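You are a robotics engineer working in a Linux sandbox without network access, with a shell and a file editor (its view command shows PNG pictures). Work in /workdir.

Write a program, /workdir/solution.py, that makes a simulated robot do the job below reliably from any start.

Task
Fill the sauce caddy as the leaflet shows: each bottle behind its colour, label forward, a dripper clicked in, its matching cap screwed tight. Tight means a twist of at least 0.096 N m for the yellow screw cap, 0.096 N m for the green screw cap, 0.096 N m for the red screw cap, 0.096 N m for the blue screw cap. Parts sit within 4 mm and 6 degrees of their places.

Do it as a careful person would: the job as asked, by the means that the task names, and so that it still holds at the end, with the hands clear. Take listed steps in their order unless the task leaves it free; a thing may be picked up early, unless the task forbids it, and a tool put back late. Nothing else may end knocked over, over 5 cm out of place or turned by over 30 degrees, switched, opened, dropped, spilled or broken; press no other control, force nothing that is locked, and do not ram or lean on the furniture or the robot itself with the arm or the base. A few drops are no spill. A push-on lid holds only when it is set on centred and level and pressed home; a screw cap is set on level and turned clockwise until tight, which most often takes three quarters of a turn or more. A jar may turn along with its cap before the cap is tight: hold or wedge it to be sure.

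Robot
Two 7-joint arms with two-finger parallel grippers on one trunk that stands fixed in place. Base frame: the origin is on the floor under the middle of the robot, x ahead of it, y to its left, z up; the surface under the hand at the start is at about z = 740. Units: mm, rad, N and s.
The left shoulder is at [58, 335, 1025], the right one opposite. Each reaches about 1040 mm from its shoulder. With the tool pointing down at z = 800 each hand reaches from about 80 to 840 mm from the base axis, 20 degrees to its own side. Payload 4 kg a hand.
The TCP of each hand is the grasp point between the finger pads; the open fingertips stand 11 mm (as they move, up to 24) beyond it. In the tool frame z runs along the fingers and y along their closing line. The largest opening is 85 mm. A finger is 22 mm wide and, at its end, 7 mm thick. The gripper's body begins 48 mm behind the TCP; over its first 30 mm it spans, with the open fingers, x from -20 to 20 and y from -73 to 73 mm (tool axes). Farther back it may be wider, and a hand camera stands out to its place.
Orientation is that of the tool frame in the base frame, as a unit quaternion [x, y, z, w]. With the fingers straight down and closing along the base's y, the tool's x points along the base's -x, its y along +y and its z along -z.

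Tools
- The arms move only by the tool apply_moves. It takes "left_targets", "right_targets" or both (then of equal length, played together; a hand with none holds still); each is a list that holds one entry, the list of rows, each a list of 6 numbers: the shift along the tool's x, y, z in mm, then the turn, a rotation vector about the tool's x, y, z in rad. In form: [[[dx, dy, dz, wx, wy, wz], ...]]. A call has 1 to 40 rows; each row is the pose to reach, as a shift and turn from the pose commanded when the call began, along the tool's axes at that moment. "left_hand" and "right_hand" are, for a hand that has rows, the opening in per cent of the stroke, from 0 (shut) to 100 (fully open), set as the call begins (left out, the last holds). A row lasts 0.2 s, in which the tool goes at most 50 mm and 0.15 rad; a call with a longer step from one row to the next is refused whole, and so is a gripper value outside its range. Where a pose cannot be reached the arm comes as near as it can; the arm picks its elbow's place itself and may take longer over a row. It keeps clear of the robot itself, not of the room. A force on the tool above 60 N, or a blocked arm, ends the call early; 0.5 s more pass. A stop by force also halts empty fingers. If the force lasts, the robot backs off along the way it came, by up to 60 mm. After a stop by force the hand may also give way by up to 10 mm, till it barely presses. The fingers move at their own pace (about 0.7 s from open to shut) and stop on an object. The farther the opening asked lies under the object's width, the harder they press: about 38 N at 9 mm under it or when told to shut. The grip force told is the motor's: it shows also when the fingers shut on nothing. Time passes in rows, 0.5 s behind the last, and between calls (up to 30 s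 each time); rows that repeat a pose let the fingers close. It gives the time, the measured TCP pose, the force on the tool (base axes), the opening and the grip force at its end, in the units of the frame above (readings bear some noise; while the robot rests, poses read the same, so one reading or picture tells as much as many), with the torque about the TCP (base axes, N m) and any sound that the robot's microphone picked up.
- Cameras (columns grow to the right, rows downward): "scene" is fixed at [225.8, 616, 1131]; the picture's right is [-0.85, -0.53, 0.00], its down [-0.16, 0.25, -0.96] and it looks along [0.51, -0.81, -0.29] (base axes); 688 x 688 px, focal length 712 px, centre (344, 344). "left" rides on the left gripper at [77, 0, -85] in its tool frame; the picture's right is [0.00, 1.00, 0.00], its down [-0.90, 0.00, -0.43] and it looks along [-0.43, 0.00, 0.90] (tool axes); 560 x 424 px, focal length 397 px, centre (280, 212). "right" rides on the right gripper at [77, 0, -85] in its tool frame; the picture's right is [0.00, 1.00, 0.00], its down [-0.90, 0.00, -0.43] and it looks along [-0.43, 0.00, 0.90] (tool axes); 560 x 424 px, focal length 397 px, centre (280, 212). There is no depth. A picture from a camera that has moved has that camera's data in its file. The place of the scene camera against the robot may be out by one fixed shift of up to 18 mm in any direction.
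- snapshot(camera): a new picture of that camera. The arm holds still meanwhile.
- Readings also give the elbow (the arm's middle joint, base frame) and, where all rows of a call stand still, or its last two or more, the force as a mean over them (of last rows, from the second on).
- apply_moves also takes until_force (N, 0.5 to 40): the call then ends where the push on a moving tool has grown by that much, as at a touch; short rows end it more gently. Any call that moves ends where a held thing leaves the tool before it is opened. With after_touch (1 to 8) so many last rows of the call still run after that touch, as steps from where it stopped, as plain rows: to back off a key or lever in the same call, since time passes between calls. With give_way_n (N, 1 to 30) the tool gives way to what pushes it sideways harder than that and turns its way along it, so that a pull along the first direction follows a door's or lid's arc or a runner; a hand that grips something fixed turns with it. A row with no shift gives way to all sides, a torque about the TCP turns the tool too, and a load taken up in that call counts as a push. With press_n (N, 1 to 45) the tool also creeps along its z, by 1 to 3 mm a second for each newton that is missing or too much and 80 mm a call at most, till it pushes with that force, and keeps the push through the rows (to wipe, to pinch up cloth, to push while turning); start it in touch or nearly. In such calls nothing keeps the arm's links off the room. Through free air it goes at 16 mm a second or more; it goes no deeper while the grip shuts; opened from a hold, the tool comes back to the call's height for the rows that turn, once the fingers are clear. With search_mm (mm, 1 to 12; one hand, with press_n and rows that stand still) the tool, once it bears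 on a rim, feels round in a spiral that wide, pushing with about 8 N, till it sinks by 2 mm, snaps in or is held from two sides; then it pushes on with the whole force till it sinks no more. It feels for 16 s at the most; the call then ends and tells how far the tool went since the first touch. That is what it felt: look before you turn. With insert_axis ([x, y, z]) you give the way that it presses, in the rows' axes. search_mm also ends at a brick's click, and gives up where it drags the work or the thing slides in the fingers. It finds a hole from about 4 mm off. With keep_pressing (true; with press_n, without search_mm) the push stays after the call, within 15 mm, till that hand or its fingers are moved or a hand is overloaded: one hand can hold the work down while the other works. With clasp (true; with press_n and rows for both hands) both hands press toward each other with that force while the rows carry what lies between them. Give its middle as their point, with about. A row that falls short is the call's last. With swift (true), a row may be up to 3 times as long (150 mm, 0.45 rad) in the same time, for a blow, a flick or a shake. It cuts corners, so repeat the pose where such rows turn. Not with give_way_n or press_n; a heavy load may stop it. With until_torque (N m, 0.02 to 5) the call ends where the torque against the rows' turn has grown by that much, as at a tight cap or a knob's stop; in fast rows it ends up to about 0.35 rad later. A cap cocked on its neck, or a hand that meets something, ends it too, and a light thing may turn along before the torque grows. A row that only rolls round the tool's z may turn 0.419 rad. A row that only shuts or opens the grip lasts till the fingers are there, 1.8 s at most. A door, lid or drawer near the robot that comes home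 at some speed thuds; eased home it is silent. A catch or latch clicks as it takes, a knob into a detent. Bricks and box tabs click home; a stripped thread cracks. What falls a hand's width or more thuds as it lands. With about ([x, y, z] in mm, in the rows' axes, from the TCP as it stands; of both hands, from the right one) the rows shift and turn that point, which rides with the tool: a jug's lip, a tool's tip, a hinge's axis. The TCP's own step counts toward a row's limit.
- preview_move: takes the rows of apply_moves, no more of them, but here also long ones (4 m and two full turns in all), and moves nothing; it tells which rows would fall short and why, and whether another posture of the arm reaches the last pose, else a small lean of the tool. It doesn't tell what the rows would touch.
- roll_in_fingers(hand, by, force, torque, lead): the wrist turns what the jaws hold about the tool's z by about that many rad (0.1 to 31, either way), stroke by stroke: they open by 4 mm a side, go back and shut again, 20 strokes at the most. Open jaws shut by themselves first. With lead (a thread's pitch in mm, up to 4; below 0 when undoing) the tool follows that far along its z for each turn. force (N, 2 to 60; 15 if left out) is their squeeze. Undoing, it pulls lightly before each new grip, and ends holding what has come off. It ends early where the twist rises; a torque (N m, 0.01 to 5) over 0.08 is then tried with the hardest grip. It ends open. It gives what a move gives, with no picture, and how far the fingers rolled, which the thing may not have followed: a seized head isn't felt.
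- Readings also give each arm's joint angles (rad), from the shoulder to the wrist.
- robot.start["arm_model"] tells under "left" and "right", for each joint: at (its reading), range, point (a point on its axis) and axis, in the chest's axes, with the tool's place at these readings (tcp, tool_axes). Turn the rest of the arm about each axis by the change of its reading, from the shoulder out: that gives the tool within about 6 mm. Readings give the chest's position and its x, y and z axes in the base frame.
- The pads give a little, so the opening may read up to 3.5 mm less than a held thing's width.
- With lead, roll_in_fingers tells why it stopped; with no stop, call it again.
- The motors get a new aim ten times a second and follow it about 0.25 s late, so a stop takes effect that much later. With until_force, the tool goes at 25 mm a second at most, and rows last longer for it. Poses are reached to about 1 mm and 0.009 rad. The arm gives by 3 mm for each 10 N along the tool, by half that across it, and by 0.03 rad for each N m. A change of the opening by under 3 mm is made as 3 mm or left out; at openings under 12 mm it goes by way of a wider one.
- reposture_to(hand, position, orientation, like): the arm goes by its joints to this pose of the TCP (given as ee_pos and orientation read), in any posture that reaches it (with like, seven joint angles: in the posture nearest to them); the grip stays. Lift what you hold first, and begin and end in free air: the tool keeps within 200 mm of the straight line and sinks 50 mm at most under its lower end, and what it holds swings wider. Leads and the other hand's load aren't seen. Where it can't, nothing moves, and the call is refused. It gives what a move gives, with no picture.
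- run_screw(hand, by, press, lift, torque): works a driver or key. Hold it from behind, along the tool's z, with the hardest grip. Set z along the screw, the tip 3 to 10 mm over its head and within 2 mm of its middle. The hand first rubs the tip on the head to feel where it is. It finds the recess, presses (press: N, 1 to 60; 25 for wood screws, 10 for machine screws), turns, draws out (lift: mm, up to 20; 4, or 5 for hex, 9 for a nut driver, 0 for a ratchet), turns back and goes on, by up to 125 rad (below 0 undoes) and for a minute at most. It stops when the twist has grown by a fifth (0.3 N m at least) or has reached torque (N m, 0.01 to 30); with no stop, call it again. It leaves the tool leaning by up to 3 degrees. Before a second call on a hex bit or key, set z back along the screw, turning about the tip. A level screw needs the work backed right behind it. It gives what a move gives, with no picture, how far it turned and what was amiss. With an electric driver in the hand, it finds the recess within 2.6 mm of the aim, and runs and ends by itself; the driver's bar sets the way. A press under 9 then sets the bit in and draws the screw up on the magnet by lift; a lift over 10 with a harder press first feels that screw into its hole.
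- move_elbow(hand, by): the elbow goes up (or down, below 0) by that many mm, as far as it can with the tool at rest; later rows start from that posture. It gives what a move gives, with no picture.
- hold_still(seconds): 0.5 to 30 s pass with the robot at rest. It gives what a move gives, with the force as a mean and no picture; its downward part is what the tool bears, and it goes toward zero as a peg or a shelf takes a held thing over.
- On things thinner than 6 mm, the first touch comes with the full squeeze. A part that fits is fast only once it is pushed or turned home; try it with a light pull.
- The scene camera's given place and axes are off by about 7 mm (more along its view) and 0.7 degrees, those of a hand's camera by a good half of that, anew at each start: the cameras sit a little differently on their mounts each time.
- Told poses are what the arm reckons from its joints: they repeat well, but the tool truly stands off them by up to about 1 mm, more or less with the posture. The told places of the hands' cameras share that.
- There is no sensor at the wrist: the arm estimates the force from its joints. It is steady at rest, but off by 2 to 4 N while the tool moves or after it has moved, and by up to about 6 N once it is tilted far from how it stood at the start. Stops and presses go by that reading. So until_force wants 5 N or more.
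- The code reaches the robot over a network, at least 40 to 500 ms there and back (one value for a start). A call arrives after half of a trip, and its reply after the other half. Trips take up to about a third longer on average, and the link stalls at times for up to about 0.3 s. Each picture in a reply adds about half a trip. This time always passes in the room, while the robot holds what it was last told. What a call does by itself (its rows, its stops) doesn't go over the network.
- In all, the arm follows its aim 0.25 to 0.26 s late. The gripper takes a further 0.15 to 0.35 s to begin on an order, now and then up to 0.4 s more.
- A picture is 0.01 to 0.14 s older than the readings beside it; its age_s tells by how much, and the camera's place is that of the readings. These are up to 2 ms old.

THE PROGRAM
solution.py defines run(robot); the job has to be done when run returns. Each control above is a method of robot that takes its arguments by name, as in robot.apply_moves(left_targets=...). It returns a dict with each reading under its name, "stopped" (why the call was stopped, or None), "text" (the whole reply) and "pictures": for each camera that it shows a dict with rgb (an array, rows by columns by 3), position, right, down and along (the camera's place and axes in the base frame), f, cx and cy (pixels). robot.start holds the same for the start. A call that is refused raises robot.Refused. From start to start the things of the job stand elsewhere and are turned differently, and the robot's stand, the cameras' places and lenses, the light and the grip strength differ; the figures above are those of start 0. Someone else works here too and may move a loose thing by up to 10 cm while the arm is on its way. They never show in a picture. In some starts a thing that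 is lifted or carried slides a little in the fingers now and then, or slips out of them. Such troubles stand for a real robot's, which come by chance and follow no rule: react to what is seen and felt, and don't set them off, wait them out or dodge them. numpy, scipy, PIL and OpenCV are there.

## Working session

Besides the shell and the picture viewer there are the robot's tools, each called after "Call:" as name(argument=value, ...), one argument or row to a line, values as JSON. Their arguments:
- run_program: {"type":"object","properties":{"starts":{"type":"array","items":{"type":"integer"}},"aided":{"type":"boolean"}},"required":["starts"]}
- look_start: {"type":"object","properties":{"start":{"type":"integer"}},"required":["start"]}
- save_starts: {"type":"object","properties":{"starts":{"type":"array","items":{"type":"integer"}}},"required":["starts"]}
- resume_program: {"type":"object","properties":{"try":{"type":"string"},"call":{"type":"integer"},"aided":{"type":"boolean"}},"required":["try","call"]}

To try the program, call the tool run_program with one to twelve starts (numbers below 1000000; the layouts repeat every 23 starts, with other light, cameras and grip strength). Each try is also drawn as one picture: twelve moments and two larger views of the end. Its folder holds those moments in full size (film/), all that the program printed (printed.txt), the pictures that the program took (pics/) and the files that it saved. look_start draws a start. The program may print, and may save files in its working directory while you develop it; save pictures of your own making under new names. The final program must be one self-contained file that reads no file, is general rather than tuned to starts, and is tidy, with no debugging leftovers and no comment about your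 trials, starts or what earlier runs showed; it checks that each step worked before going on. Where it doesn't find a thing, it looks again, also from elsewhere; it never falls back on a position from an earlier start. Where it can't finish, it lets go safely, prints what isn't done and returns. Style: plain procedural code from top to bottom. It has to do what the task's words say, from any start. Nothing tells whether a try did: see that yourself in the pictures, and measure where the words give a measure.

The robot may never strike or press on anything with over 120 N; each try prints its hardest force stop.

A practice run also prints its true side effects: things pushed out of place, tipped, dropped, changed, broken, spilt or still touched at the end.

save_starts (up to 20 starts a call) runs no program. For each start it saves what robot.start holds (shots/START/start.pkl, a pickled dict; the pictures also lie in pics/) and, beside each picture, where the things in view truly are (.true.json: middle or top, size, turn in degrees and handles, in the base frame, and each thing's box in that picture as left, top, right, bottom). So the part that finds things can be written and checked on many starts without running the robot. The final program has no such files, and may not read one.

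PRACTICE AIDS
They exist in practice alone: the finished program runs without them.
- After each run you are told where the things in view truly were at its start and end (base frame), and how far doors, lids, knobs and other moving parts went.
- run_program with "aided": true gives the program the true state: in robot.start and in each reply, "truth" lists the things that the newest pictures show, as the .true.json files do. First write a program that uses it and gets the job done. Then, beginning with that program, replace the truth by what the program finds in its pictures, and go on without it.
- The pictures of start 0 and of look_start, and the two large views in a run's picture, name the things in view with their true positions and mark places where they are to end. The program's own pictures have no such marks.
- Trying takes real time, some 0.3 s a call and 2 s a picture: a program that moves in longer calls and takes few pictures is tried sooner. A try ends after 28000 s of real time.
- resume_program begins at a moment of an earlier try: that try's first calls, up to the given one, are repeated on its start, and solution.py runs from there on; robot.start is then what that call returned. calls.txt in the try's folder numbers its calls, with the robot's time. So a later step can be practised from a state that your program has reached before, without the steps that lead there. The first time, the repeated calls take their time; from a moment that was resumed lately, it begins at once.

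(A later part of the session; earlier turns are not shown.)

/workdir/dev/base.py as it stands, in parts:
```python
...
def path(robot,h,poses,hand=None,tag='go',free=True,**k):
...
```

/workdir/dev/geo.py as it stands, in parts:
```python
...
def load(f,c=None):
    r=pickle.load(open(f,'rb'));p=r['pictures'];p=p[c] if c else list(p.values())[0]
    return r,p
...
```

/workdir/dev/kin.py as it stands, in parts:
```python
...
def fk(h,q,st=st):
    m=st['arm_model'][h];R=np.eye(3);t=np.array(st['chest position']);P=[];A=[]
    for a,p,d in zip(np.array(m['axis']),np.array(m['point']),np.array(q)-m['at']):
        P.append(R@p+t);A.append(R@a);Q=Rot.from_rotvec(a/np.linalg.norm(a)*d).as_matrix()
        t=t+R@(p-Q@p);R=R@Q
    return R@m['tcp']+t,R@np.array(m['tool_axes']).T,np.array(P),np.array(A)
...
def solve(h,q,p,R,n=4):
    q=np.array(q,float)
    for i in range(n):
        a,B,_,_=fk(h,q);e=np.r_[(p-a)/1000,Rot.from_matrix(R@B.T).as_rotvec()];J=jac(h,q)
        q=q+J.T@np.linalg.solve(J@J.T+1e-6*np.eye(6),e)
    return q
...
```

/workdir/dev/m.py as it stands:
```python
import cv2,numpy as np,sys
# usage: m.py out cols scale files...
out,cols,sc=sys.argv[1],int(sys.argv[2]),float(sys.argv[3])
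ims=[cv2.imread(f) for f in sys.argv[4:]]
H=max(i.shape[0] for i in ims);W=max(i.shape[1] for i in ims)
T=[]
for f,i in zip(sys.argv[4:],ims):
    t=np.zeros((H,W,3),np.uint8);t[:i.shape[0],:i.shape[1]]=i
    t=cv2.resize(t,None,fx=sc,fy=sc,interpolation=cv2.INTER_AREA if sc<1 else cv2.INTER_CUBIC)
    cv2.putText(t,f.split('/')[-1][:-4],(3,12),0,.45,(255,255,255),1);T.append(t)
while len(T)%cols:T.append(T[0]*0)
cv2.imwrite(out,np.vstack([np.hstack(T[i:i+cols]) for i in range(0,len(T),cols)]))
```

```bash
cd /workdir; cat > dev/scan.py <<'E'
import pickle,cv2,numpy as np
def scan(s,run='013'):
    P,T=pickle.load(open(f'/workdir/runs/{run}_start{s}/scan.pkl','rb'))
    out={}
    for k,v in P.items():
        p=dict(v[0]);p['rgb']=cv2.imdecode(p['rgb'],1);p['ee']=np.array(v[1]);p['quat']=np.array(v[2]);p['w']=v[3]
        out[k]=p
    return out,T
def mont(ims,cols,sc=1,f='/workdir/tmp/a.png',names=None):
    H=max(i.shape[0] for i in ims);W=max(i.shape[1] for i in ims);T=[]
    for k,i in enumerate(ims):
        if i.ndim==2:i=np.dstack([i]*3)
        t=np.zeros((H,W,3),np.uint8);t[:i.shape[0],:i.shape[1]]=np.clip(i,0,255)
        t=cv2.resize(t,None,fx=sc,fy=sc,interpolation=cv2.INTER_AREA if sc<1 else cv2.INTER_CUBIC)
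        if names:cv2.putText(t,str(names[k]),(3,12),0,.45,(255,0,255),1)
        T.append(t)
    while len(T)%cols:T.append(T[0]*0)
    cv2.imwrite(f,np.vstack([np.hstack(T[i:i+cols]) for i in range(0,len(T),cols)])[...,::-1])
E
cd dev; python -c "
from scan import *
P,T=scan(1)
print(list(P))
for t in T:print(t)
mont([p['rgb'] for p in P.values()][:9],3,names=list(P))
"
```

```text
['V0', 'V1', 'V2', 'V3', 'V4', 'C0', 'C1', 'C2', 'yellow-label bottle', 'green-label bottle', 'red-label bottle', 'blue-label bottle', 'yellow screw cap', 'green screw cap', 'red screw cap', 'blue screw cap', 'white dripper']
{'name': 'sauce caddy', 'centre': [762.0, 15.0, 758.0], 'size': [290.0, 110.0, 36.0], 'yaw': -94.0, 'tilt': 0, 'foot_top_z': [740.0, 776.0]}
{'name': 'yellow-label bottle', 'centre': [775.0, -286.0, 798.0], 'size': [42.0, 42.0, 116.0], 'yaw': -104.0, 'tilt': 0, 'foot_top_z': [740.0, 856.0]}
{'name': 'green-label bottle', 'centre': [573.0, -182.0, 798.0], 'size': [42.0, 42.0, 116.0], 'yaw': -91.0, 'tilt': 0, 'foot_top_z': [740.0, 856.0]}
{'name': 'red-label bottle', 'centre': [687.0, -174.0, 798.0], 'size': [42.0, 42.0, 116.0], 'yaw': -100.0, 'tilt': 0, 'foot_top_z': [740.0, 856.0]}
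{'name': 'blue-label bottle', 'centre': [674.0, -330.0, 798.0], 'size': [42.0, 42.0, 116.0], 'yaw': -88.0, 'tilt': 0, 'foot_top_z': [740.0, 856.0]}
{'name': 'white dripper', 'centre': [637.0, 143.0, 760.0], 'size': [19.0, 19.0, 24.0], 'yaw': -1.0, 'tilt': 0, 'foot_top_z': [748.0, 772.0]}
{'name': 'yellow screw cap', 'centre': [575.0, 70.0, 757.0], 'size': [29.0, 29.0, 34.0], 'yaw': 19.0, 'tilt': 0, 'foot_top_z': [740.0, 774.0]}
{'name': 'white dripper', 'centre': [637.0, 95.0, 760.0], 'size': [19.0, 19.0, 24.0], 'yaw': -1.0, 'tilt': 0, 'foot_top_z': [748.0, 772.0]}
{'name': 'green screw cap', 'centre': [565.0, -91.0, 757.0], 'size': [29.0, 29.0, 34.0], 'yaw': 31.0, 'tilt': 0, 'foot_top_z': [740.0, 774.0]}
{'name': 'white dripper', 'centre': [636.0, 47.0, 760.0], 'size': [19.0, 19.0, 24.0], 'yaw': -1.0, 'tilt': 0, 'foot_top_z': [748.0, 772.0]}
{'name': 'red screw cap', 'centre': [566.0, 176.0, 757.0], 'size': [29.0, 29.0, 34.0], 'yaw': 10.0, 'tilt': 0, 'foot_top_z': [740.0, 774.0]}
{'name': 'white dripper', 'centre': [635.0, -1.0, 760.0], 'size': [19.0, 19.0, 24.0], 'yaw': -1.0, 'tilt': 0, 'foot_top_z': [748.0, 772.0]}
{'name': 'blue screw cap', 'centre': [637.0, -115.0, 757.0], 'size': [29.0, 29.0, 34.0], 'yaw': 6.0, 'tilt': 0, 'foot_top_z': [740.0, 774.0]}
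{'name': 'dripper stand', 'centre': [636.0, 71.0, 748.0], 'size': [190.0, 40.0, 16.0], 'yaw': -91.0, 'tilt': 0, 'foot_top_z': [740.0, 756.0]}
```

View /workdir/tmp/a.png

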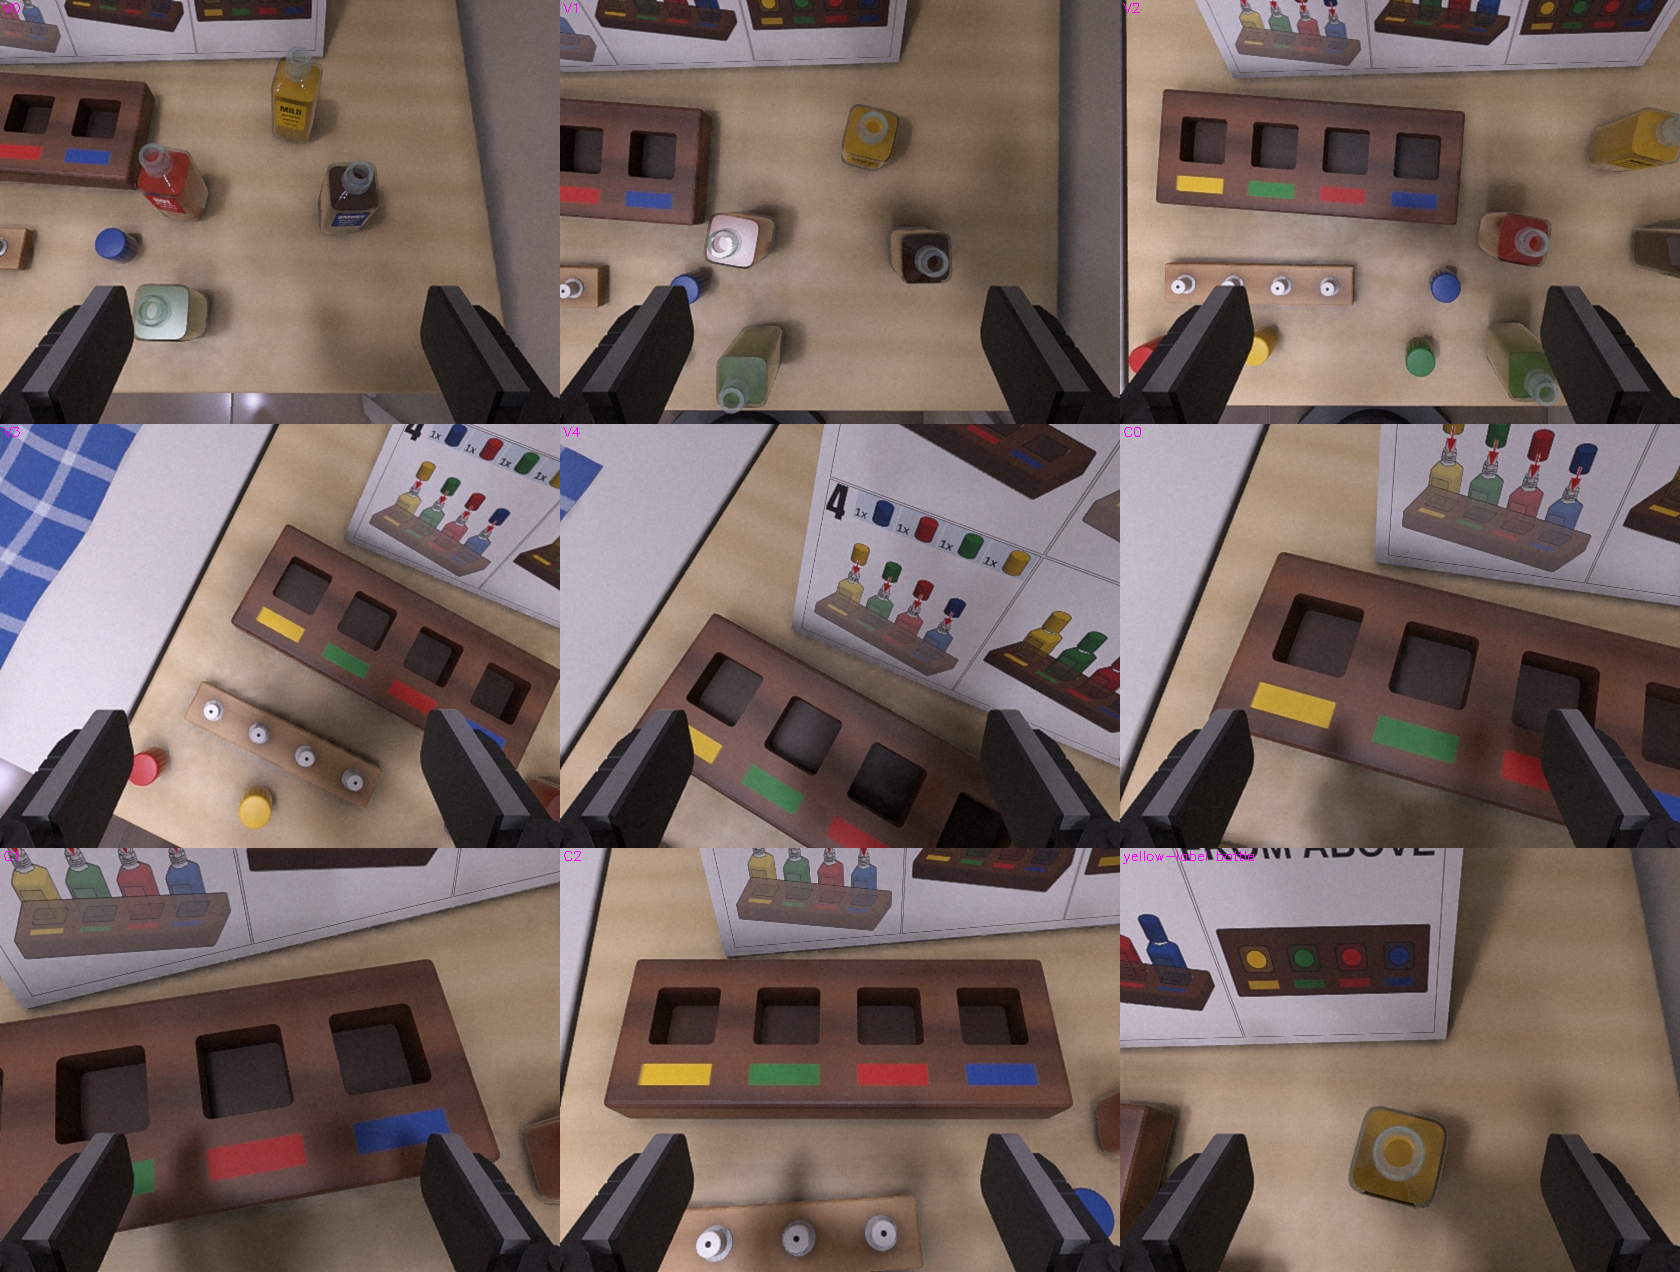

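```bash
cd /workdir/dev; python -c "
from scan import *
ims=[];n=[]
for s in range(1,9):
    P,T=scan(s)
    for k in P:
        if 'bottle' in k: ims.append(P[k]['rgb'][220:400,190:370]);n.append(str(s)+k[:5])
mont(ims,8,1.15,names=n)
ims=[];n=[]
for s in range(1,9):
    P,T=scan(s)
    for k in ['V1','V2']: ims.append(P[k]['rgb']);n.append(str(s)+k[:5])
mont(ims,4,.75,f='/workdir/tmp/b.png',names=n)
"
```

```text
(no output)
```

View /workdir/tmp/a.png

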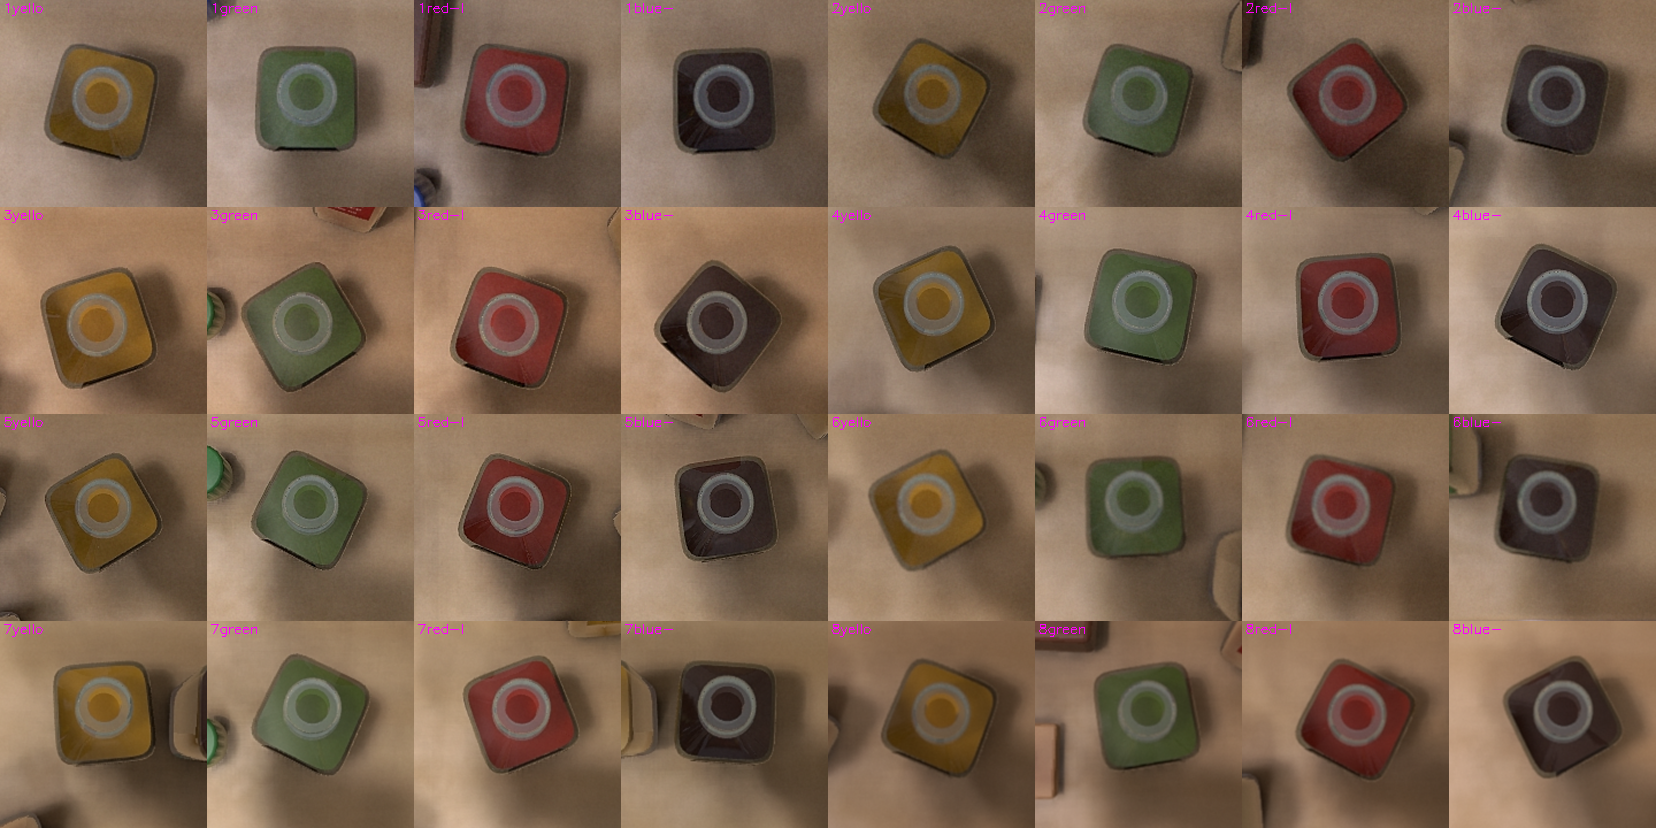

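View /workdir/tmp/b.png

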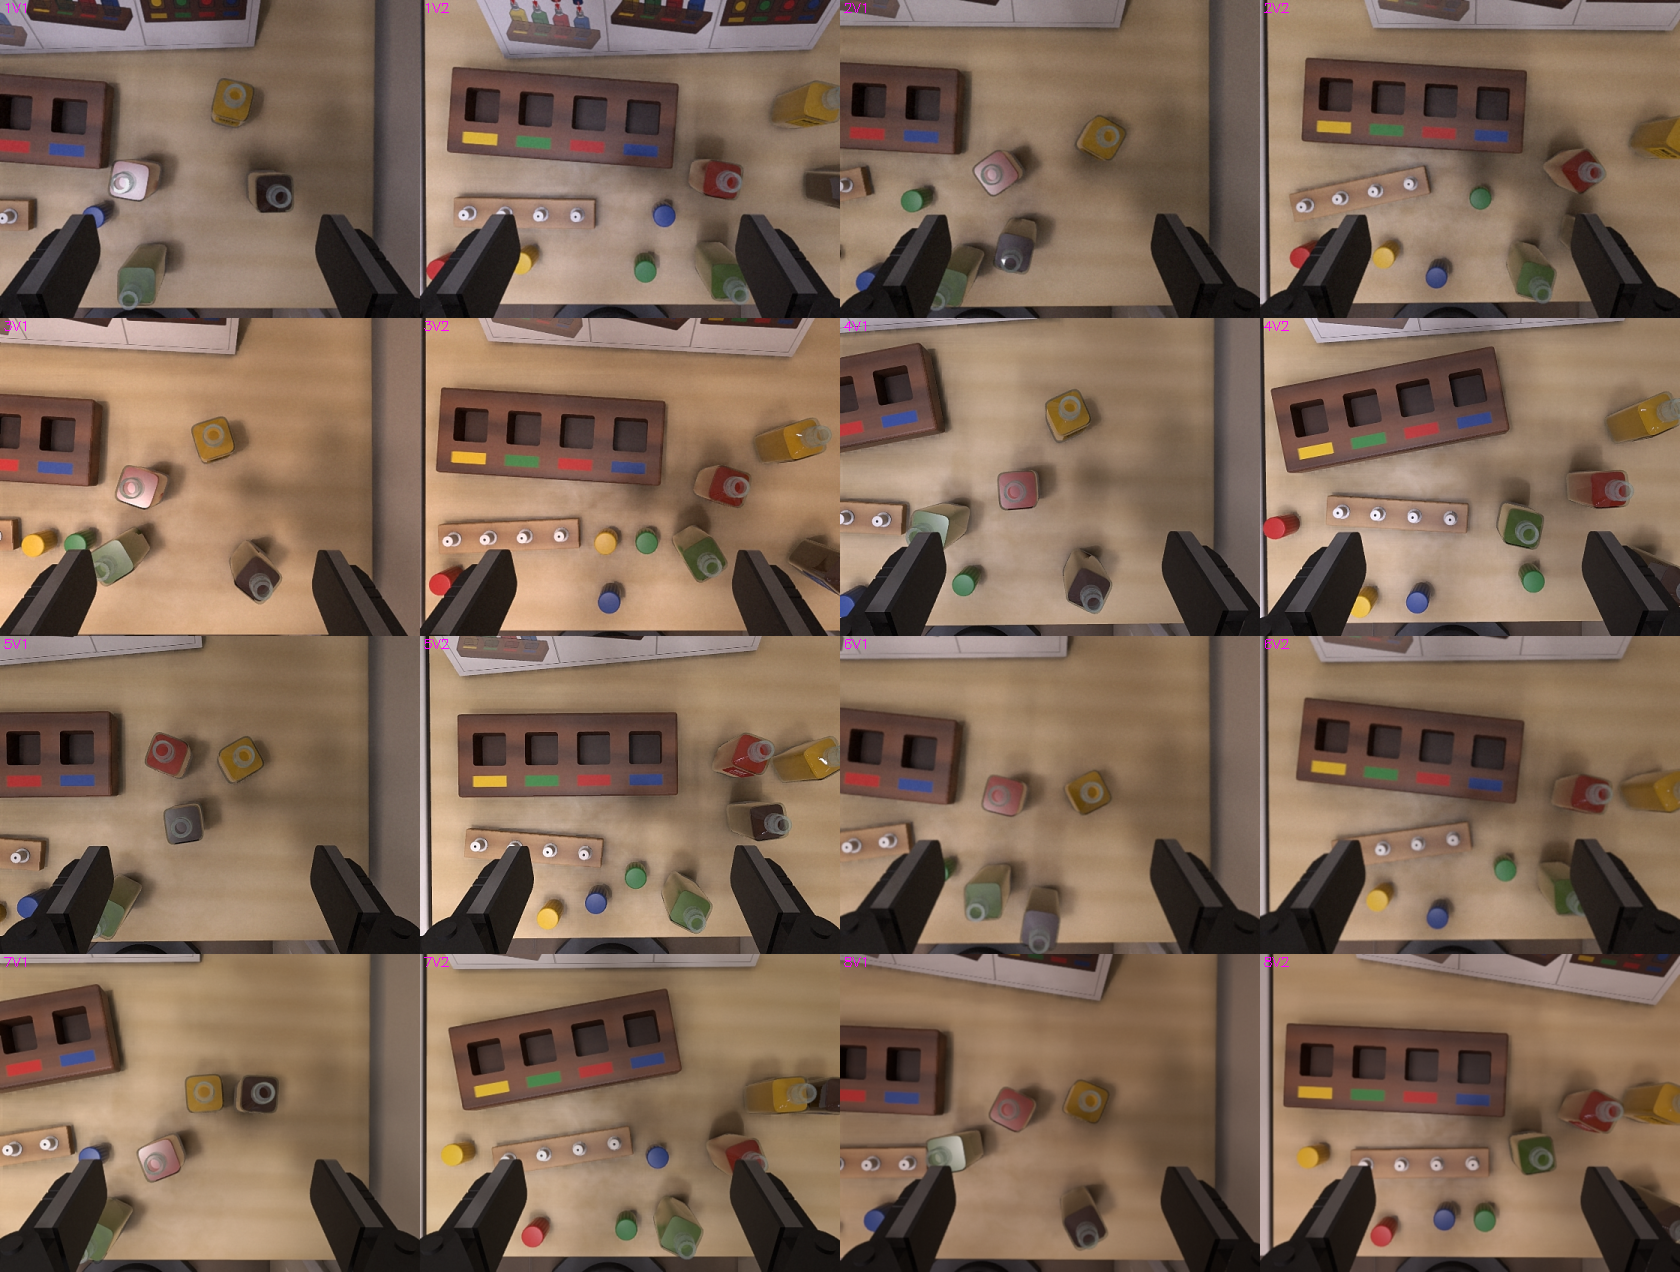

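```bash
cd /workdir/dev; python -c "
from scan import *
ims=[];n=[]
for s in range(1,9):
    P,T=scan(s)
    for k in P:
        if 'cap' in k or 'drip' in k: ims.append(P[k]['rgb'][250:400,205:355]);n.append(str(s)+k[:5])
mont(ims,10,1.1,names=n)
"; cd ..; ls runs/006_start0 runs/008_start0 runs/009_start0 runs/010_start0 | tr '\n' ' '; python dev/m.py tmp/b.png 3 1 runs/006_start0/green{0,1,2}.png runs/009_start0/d1_{1,2,3}.png runs/010_start0/c{0,1,2}.png
```

```text
runs/006_start0: blue0.pkl blue0.png blue1.pkl blue1.png blue2.pkl blue2.png blue2s.pkl blue2s.png blue3.pkl blue3.png blue3s.pkl blue3s.png blue4.pkl blue4.png calls.txt film film.png green0.pkl green0.png green1.pkl green1.png green2.pkl green2.png green2s.pkl green2s.png green3.pkl green3.png green3s.pkl green3s.png green4.pkl green4.png pics printed.txt red0.pkl red0.png red1.pkl red1.png red2.pkl red2.png red2s.pkl red2s.png red3.pkl red3.png red3s.pkl red3s.png red4.pkl red4.png solution.py yellow0.pkl yellow0.png yellow1.pkl yellow1.png yellow2.pkl yellow2.png yellow2s.pkl yellow2s.png yellow3.pkl yellow3.png yellow3s.pkl yellow3s.png yellow4.pkl yellow4.png  runs/008_start0: blue2.pkl blue2.png blue3.pkl blue3.png calls.txt film film.png green2.pkl green2.png green3.pkl green3.png log.pkl necks.pkl necks.png pics printed.txt red2.pkl red2.png red3.pkl red3.png solution.py yellow2.pkl yellow2.png yellow3.pkl yellow3.png  runs/009_start0: calls.txt d0_0.pkl d0_0.png d0_1.pkl d0_1.png d0_2.pkl d0_2.png d0_3.pkl d0_3.png d0_4.pkl d0_4.png d0_5.pkl d0_5.png d1_0.pkl d1_0.png d1_1.pkl d1_1.png d1_2.pkl d1_2.png d1_3.pkl d1_3.png d1_4.pkl d1_4.png d1_5.pkl d1_5.png d2_0.pkl d2_0.png d2_1.pkl d2_1.png d2_2.pkl d2_2.png d2_3.pkl d2_3.png d2_4.pkl d2_4.png d2_5.pkl d2_5.png film film.png log.pkl pics printed.txt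 solution.py  runs/010_start0: c0.pkl c0.png c1.pkl c1.png c2.pkl c2.png calls.txt film film.png log.pkl pics printed.txt s0.pkl s0.png s1.pkl s1.png s2.pkl s2.png s3.pkl s3.png s4.pkl s4.png s5.pkl s5.png s6.pkl s6.png s7.pkl s7.png s8.pkl s8.png solution.py 
```

View /workdir/tmp/a.png

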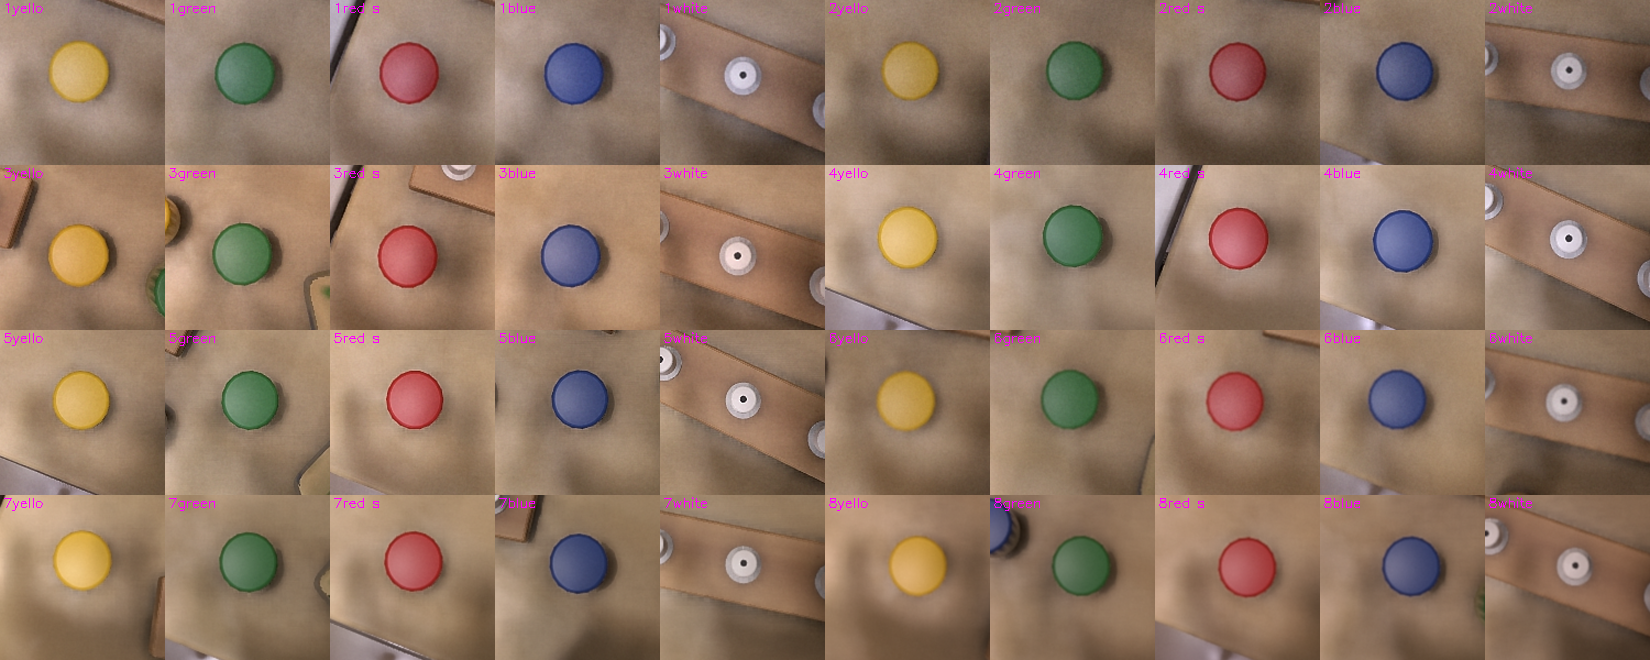

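View /workdir/tmp/b.png

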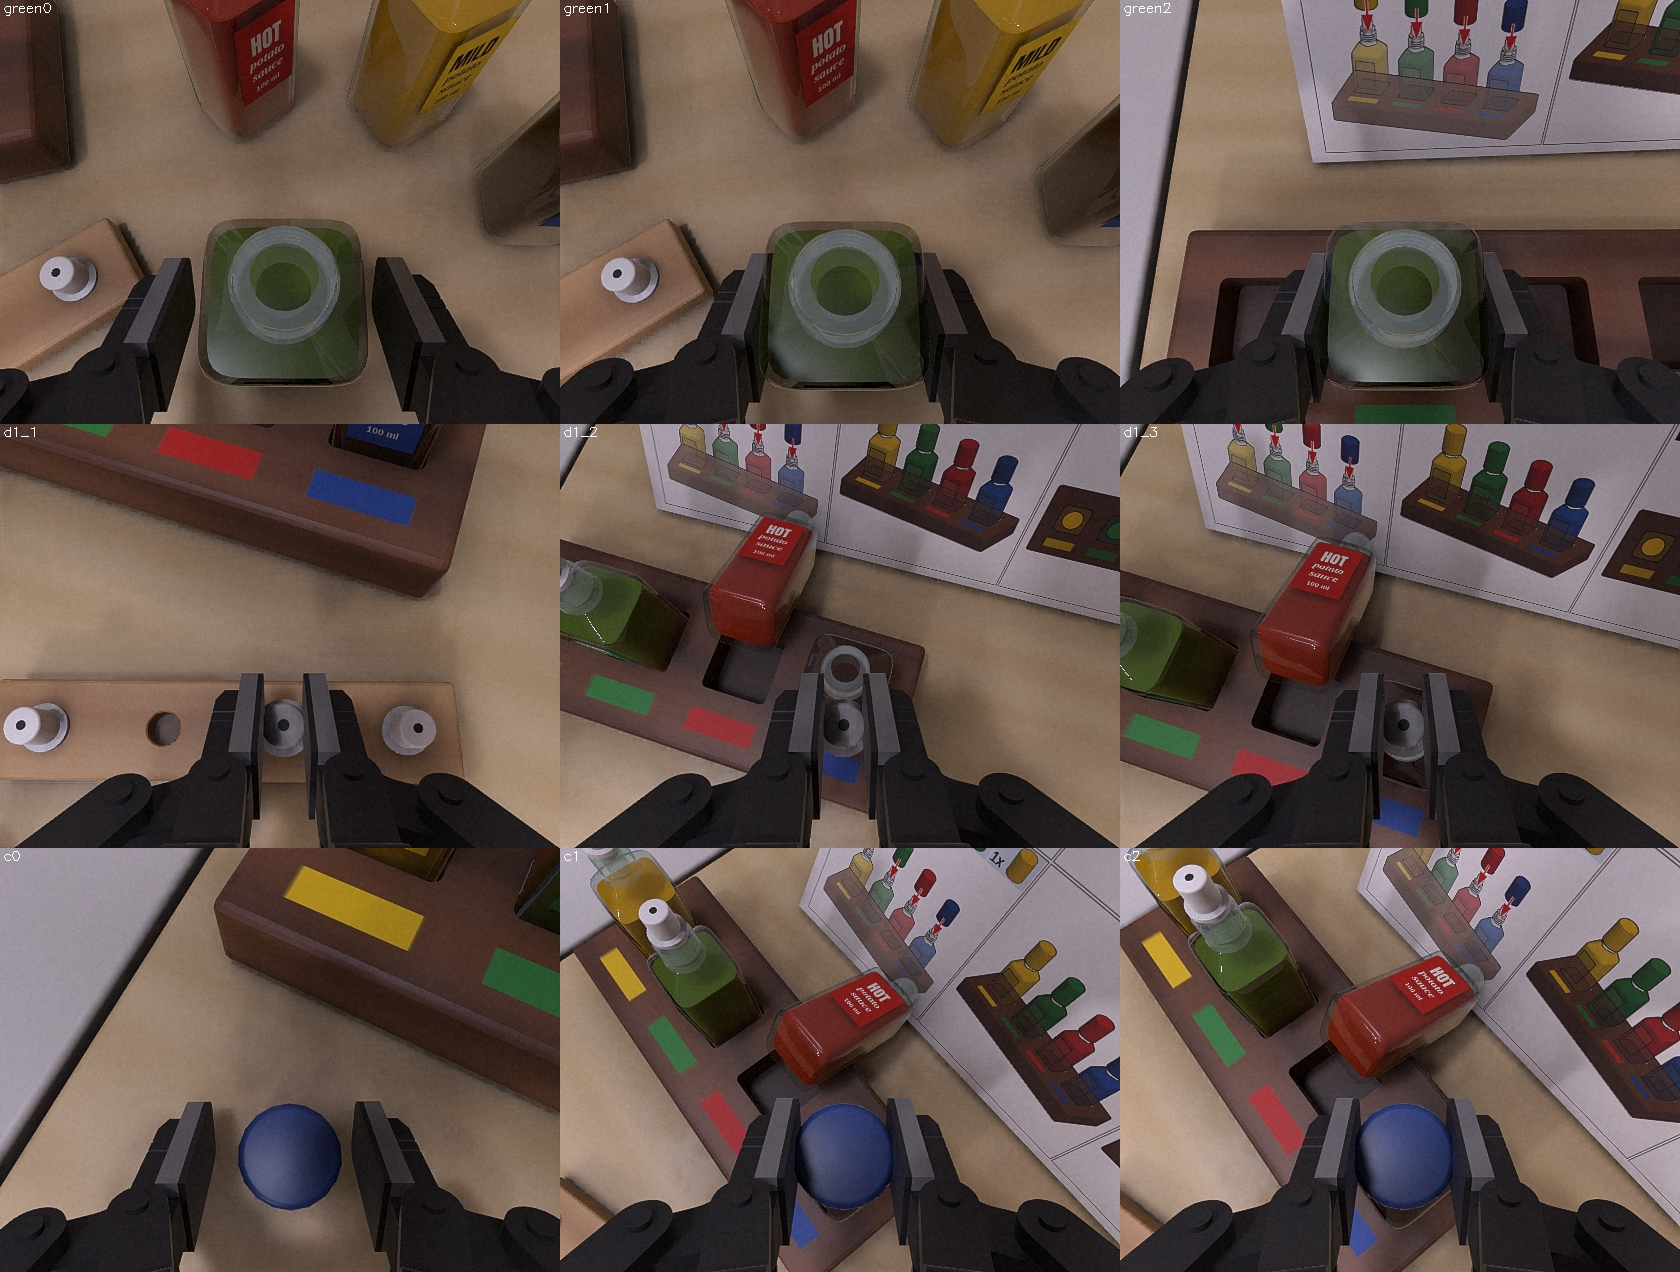

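```bash
mkdir -p /workdir/src; cd /workdir/src; cat > v.py <<'E'
import cv2
import numpy as np
from scipy import ndimage
from scipy.optimize import least_squares, linear_sum_assignment
from scipy.spatial.transform import Rotation

UP = np.array([0.0, 0.0, 1.0])
state = {"mount": np.zeros(6), "white": np.ones(3)}


def heading(yaw):
    return np.array([np.cos(np.radians(yaw)), np.sin(np.radians(yaw)), 0.0])


def yaw_matrix(yaw):
    return np.array([heading(yaw), heading(yaw + 90), UP]).T


def hand_boxes(opening):
    """The hand as boxes in the tool frame: rows of (lowest corner, highest corner)."""
    h = opening / 2
    tip = np.interp(h, [0, 12, 21, 26, 42.5], [24, 23.2, 21, 19.3, 11])
    half = np.array([[[-11, h, tip - 8], [11, h + 8, tip]],
                     [[-11, h, tip - 42], [11, h + 14, tip - 7]],
                     [[-14, h - 3, tip - 60], [14, h + 32, tip - 41]],
                     [[-20, 0, -60], [20, h + 38, min(tip - 58, -48)]],
                     [[-20, 0, -95], [20, 73, -60]],
                     [[-55, 0, -136], [0, 20, -95]]])
    return np.concatenate([half, half * [1, -1, 1]])


def camera(pic, mount=None):
    mount = state["mount"] if mount is None else mount
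    return pic["position"] + pic["axes"] @ mount[:3], pic["axes"] @ Rotation.from_rotvec(mount[3:]).as_matrix()


def project(pic, points, mount=None):
    position, axes = camera(pic, mount)
    q = (points - position) @ axes
    return q[..., :2] / np.maximum(q[..., 2:], 1.0) * pic["f"] + pic["centre"]


def prepare(raw, tcp, tool, opening):
    left, _, right = np.linalg.svd(np.array([raw["right"], raw["down"], raw["along"]], float).T)
    pic = {"position": np.array(raw["position"], float), "axes": left @ right, "f": raw["f"],
           "centre": np.array([raw["cx"], raw["cy"]]) - 0.5, "tcp": tcp, "tool": tool,
           "rgb": np.asarray(raw["rgb"], np.float32)}
    hidden = np.zeros(pic["rgb"].shape[:2], np.uint8)
    boxes = hand_boxes(opening)
    for box in boxes[[0, 1, 2, 3, 6, 7, 8, 9]]:
        corners = np.stack(np.meshgrid(*box.T), -1).reshape(-1, 3)
        pixels = np.round(project(pic, tcp + corners @ tool.T)).astype(np.int32)
        cv2.fillConvexPoly(hidden, cv2.convexHull(pixels), 1)
    pic["clear"] = 1.0 - cv2.dilate(hidden, np.ones((5, 5), np.uint8)).astype(np.float32)
    return pic


def sample(pic, points):
    """Colours at a grid of points in space, and which of them the picture shows."""
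    pixels = project(pic, points).astype(np.float32)
    colours = cv2.remap(pic["rgb"], pixels, None, cv2.INTER_CUBIC, borderMode=cv2.BORDER_REPLICATE)
    return colours, cv2.remap(pic["clear"], pixels, None, cv2.INTER_LINEAR) > 0.99


def level_grid(centre, half, step):
    n = np.round(np.broadcast_to(half, 2) / step).astype(int)
    x, y = np.meshgrid(np.arange(-n[0], n[0] + 1) * step, np.arange(-n[1], n[1] + 1) * step, indexing="ij")
    return np.stack([x, y, 0 * x], -1) + centre


def circle(radius, n=48):
    normals = heading_rows(np.arange(n) * 360 / n)
    return np.stack([radius * normals, normals], 1)


def heading_rows(yaws):
    return np.array([heading(y) for y in yaws])


def rectangle(x, y, deep, wide, corner, spacing=2.0):
    rows = []
    for side in range(4):
        out, along = heading(90 * side), heading(90 * side + 90)
        reach, length = (deep, wide) if side % 2 == 0 else (wide, deep)
        for t in np.linspace(-1, 1, max(3, int((length - 2 * corner) / spacing))):
            rows.append([[x, y, 0] + out * reach / 2 + along * t * (length / 2 - corner), out])
    return np.array(rows)


def edge_field(colours, seen, floor):
    gx = ndimage.gaussian_filter(colours, (1, 1, 0), order=(1, 0, 0))
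    gy = ndimage.gaussian_filter(colours, (1, 1, 0), order=(0, 1, 0))
    light = ndimage.gaussian_filter(colours.mean(2), 2) + 25
    scale = ndimage.binary_erosion(seen, iterations=2) / ((gx ** 2 + gy ** 2).sum(2) + (floor * light) ** 2)
    return ((gx ** 2 - gy ** 2).sum(2) * scale).astype(np.float32), ((2 * gx * gy).sum(2) * scale).astype(np.float32)


def outline_score(field, outline, yaw, step):
    points, normals = (outline @ yaw_matrix(yaw).T).transpose(1, 0, 2)
    cells = np.round(points[:, :2] / step).astype(int)
    reach = np.abs(cells).max(0)
    score = 0
    for part, weight in zip(field, (normals[:, 0] ** 2 - normals[:, 1] ** 2, 2 * normals[:, 0] * normals[:, 1])):
        kernel = np.zeros(2 * reach + 1, np.float32)
        np.add.at(kernel, tuple((cells + reach).T), weight / len(cells))
        score = score + cv2.filter2D(part, -1, kernel, borderType=cv2.BORDER_CONSTANT)
    return score


def search(pic, outline, centre, half, step, yaws=(0,), floor=0.05):
    grid = level_grid(centre, half, step)
    field = edge_field(*sample(pic, grid), floor)
    scores = np.array([outline_score(field, outline, yaw, step) for yaw in yaws])
    k, i, j = np.unravel_index(scores.argmax(), scores.shape)
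    return grid[i, j], yaws[k], scores[k, i, j]


def edge_offsets(pic, points, normals, reach):
    t = np.linspace(-reach, reach, 25)
    colours, seen = sample(pic, points[:, None] + t[:, None] * normals[:, None])
    slope = np.linalg.norm(ndimage.gaussian_filter1d(colours, 1.5, axis=1, order=1, mode="nearest"), axis=2)
    k = slope.argmax(1)
    inner = np.clip(k, 2, len(t) - 3)
    a, b, c = (slope[np.arange(len(k)), inner + d] for d in (-1, 0, 1))
    offsets = t[inner] + (t[1] - t[0]) * np.clip(0.5 * (c - a) / np.maximum(2 * b - a - c, 1e-6), -1, 1)
    return offsets, seen.all(1) & (k == inner)


def refine(pic, outline, centre, yaw, reaches):
    """Fit an outline to the edges near it: centre, yaw, scale, and the share of it that fits."""
    centre, scale = np.array(centre, float), 1.0
    for reach in reaches:
        arms, normals = (outline @ yaw_matrix(yaw).T).transpose(1, 0, 2)
        offsets, good = edge_offsets(pic, centre + scale * arms, normals, reach)
        rows = np.c_[normals[:, :2], np.cross(arms, normals)[:, 2], (arms * normals).sum(1)]
        weight = good * 1.0
        for _ in range(6):
            change = np.linalg.solve(rows.T * weight @ rows + 1e-3 * np.eye(4), rows.T * weight @ offsets)
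            miss = offsets - rows @ change
            weight = good / (1 + (miss / (0.12 * reach)) ** 2)
        centre[:2] += change[:2]
        yaw += np.degrees(change[2])
        scale += change[3]
    return centre, yaw, scale, np.mean(good & (np.abs(miss) < 0.25 * reach))


POCKET_SIDES = (102, 34, -34, -102)
TAGS = np.concatenate([rectangle(-34, y, 14, 44, 2) for y in POCKET_SIDES])
POCKETS = np.concatenate([rectangle(8, y, 43, 43, 7) for y in POCKET_SIDES])
CADDY = np.concatenate([TAGS, POCKETS, rectangle(0, 0, 110, 290, 6, 3)])
E
cat > t.py <<'E'
import sys;sys.path.insert(0,'/workdir/dev')
from scan import *
from v import *
import v
np.set_printoptions(precision=2,suppress=True,linewidth=200)
def pics(s):
    P,T=scan(s)
    return {k:prepare(p,p['ee'],Rotation.from_quat(p['quat']).as_matrix(),p['w']) for k,p in P.items()},T
def tru(T,n):return [t for t in T if n in t['name']]
E
cat > t1.py <<'E'
from t import *
import time
ims=[]
for s in range(1,9):
    state['mount']=np.zeros(6)
    P,T=pics(s);c=tru(T,'sauce caddy')[0]
    print(s,c['centre'],c['yaw']+90)
    for k in ['V2','V3','V4','C0','C1','C2']:
        t=time.time()
        p,y,sc=search(P[k],CADDY,np.array([750,0,776.]),(200,280),2,np.arange(-44,45,2))
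        q=refine(P[k],TAGS,p,y,(4,2.5,2))
        print('  ',k,p,y,round(sc,2),q[0],np.round(q[1:],3),round(time.time()-t,1))
    if s<5:ims.append(P['C1']['rgb']*(.6+.4*P['C1']['clear'][...,None])+60*(1-P['C1']['clear'][...,None])*[0,1,0])
mont(ims,2)
E
python t1.py
```

```text
1 [762.0, 15.0, 758.0] -4.0
   V2 [764.  18. 776.] -4 0.89 [764.54  17.43 776.  ] [-4.07  1.02  0.85] 0.3
   V3 [762.  16. 776.] -4 0.75 [763.66  14.31 776.  ] [-4.11  1.03  0.58] 0.3
   V4 [762.  14. 776.] -4 0.53 [761.66  13.85 776.  ] [-4.03  1.03  0.41] 0.3
   C0 [762.  16. 776.] -4 0.56 [762.6   14.23 776.  ] [-4.08  1.03  0.57] 0.3
   C1 [762.  16. 776.] -4 0.5 [763.37  17.49 776.  ] [-3.97  1.03  0.47] 0.3
   C2 [764.  16. 776.] -4 0.89 [764.2   16.09 776.  ] [-4.04  1.03  0.99] 0.3
2 [782.0, 1.0, 758.0] -3.0
   V2 [780.   2. 776.] -4 0.89 [779.44   1.56 776.  ] [-3.32  1.    0.82] 0.3
   V3 [778.   2. 776.] -4 0.72 [779.5    2.65 776.  ] [-3.26  0.99  0.72] 0.3
   V4 [780.   0. 776.] -4 0.59 [781.2    1.32 776.  ] [-3.12  0.99  0.65] 0.3
   C0 [780.   0. 776.] -4 0.54 [780.58   1.03 776.  ] [-3.19  0.99  0.59] 0.3
   C1 [780.   0. 776.] -4 0.47 [779.95   0.06 776.  ] [-3.22  0.99  0.52] 0.3
   C2 [780.   2. 776.] -4 0.8 [779.97   1.25 776.  ] [-3.26  0.99  0.96] 0.3
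3 [772.0, 29.0, 758.0] -4.0
   V2 [762.  34. 776.] -4 0.89 [763.48  33.53 776.  ] [-3.59  1.01  0.91] 0.3
   V3 [762.  28. 776.] -4 0.78 [764.02  26.88 776.  ] [-3.61  1.02  0.68] 0.3
   V4 [762.  28. 776.] -4 0.53 [762.62  28.29 776.  ] [-3.7   1.01  0.41] 0.3
   C0 [762.  32. 776.] -4 0.54 [763.73  30.52 776.  ] [-3.66  1.02  0.55] 0.3
   C1 [764.  34. 776.] -4 0.5 [765.32  35.3  776.  ] [-3.69  1.02  0.44] 0.3
   C2 [764.  32. 776.] -4 0.86 [764.2   32.95 776.  ] [-3.62  1.01  0.98] 0.3
4 [796.0, 31.0, 758.0] 11.0
   V2 [798.  32. 776.] 10 0.81 [799.51  32.89 776.  ] [10.73  1.02  0.94] 0.3
   V3 [800.  30. 776.] 10 0.84 [800.19  29.84 776.  ] [10.76  1.02  0.92] 0.3
   V4 [798.  30. 776.] 10 0.64 [797.85  30.2  776.  ] [10.8   1.03  0.68] 0.3
   C0 [796.  30. 776.] 10 0.52 [798.68  28.45 776.  ] [10.75  1.03  0.57] 0.3
   C1 [798.  30. 776.] 10 0.49 [797.24  31.92 776.  ] [10.83  1.04  0.47] 0.3
   C2 [798.  30. 776.] 10 0.8 [799.31  30.86 776.  ] [10.79  1.03  1.  ] 0.3
5 [765.0, 10.0, 758.0] 0.0
   V2 [764.  10. 776.] 0 0.85 [763.04  10.1  776.  ] [0.44 0.99 0.92] 0.3
   V3 [764.  12. 776.] 0 0.73 [764.4   12.18 776.  ] [0.53 0.99 0.7 ] 0.3
   V4 [766.  10. 776.] 0 0.49 [766.74  10.52 776.  ] [0.49 0.99 0.48] 0.3
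   C0 [764.  10. 776.] 0 0.53 [765.51  11.62 776.  ] [0.46 0.98 0.59] 0.3
   C1 [766.  10. 776.] 0 0.45 [765.1    9.09 776.  ] [0.48 0.98 0.56] 0.3
   C2 [764.  10. 776.] 0 0.73 [764.46  10.44 776.  ] [0.51 0.98 1.  ] 0.3
6 [770.0, 6.0, 758.0] -7.0
   V2 [768.   8. 776.] -6 0.9 [768.94   7.56 776.  ] [-6.06  1.    0.77] 0.3
   V3 [770.   8. 776.] -6 0.76 [770.8    7.65 776.  ] [-5.93  1.    0.46] 0.2
   V4 [770.   8. 776.] -6 0.57 [770.87   7.98 776.  ] [-6.15  1.01  0.53] 0.3
   C0 [772.   8. 776.] -6 0.59 [772.15   8.66 776.  ] [-6.07  1.    0.59] 0.2
   C1 [772.   8. 776.] -6 0.55 [772.11   7.57 776.  ] [-6.16  1.    0.53] 0.2
   C2 [772.   8. 776.] -6 0.88 [771.83   7.65 776.  ] [-6.05  1.    0.95] 0.2
7 [792.0, 12.0, 758.0] 11.0
   V2 [792.  12. 776.] 10 0.91 [793.09  12.38 776.  ] [10.42  1.    0.92] 0.2
   V3 [792.  12. 776.] 10 0.85 [792.02  13.05 776.  ] [10.46  1.    0.92] 0.3
   V4 [794.  12. 776.] 10 0.64 [793.4   12.55 776.  ] [10.59  1.    0.7 ] 0.3
   C0 [794.  12. 776.] 10 0.56 [793.81  12.11 776.  ] [10.54  1.    0.59] 0.2
   C1 [794.  12. 776.] 10 0.52 [794.82  11.64 776.  ] [10.55  1.01  0.52] 0.2
   C2 [794.  12. 776.] 10 0.88 [794.13  11.81 776.  ] [10.5   1.    0.97] 0.3
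8 [766.0, 32.0, 758.0] -2.0
   V2 [766.  26. 776.] -2 0.91 [766.41  26.51 776.  ] [-2.45  1.    0.83] 0.2
   V3 [768.  26. 776.] -2 0.8 [768.48  26.55 776.  ] [-2.46  1.01  0.65] 0.2
   V4 [770.  28. 776.] -2 0.56 [768.59  27.65 776.  ] [-2.69  0.99  0.46] 0.3
   C0 [768.  28. 776.] -2 0.58 [767.72  28.02 776.  ] [-2.59  1.    0.59] 0.2
   C1 [766.  28. 776.] -2 0.55 [766.34  28.22 776.  ] [-2.54  1.    0.55] 0.3
   C2 [766.  28. 776.] -2 0.88 [767.04  27.82 776.  ] [-2.56  1.    0.98] 0.2
```

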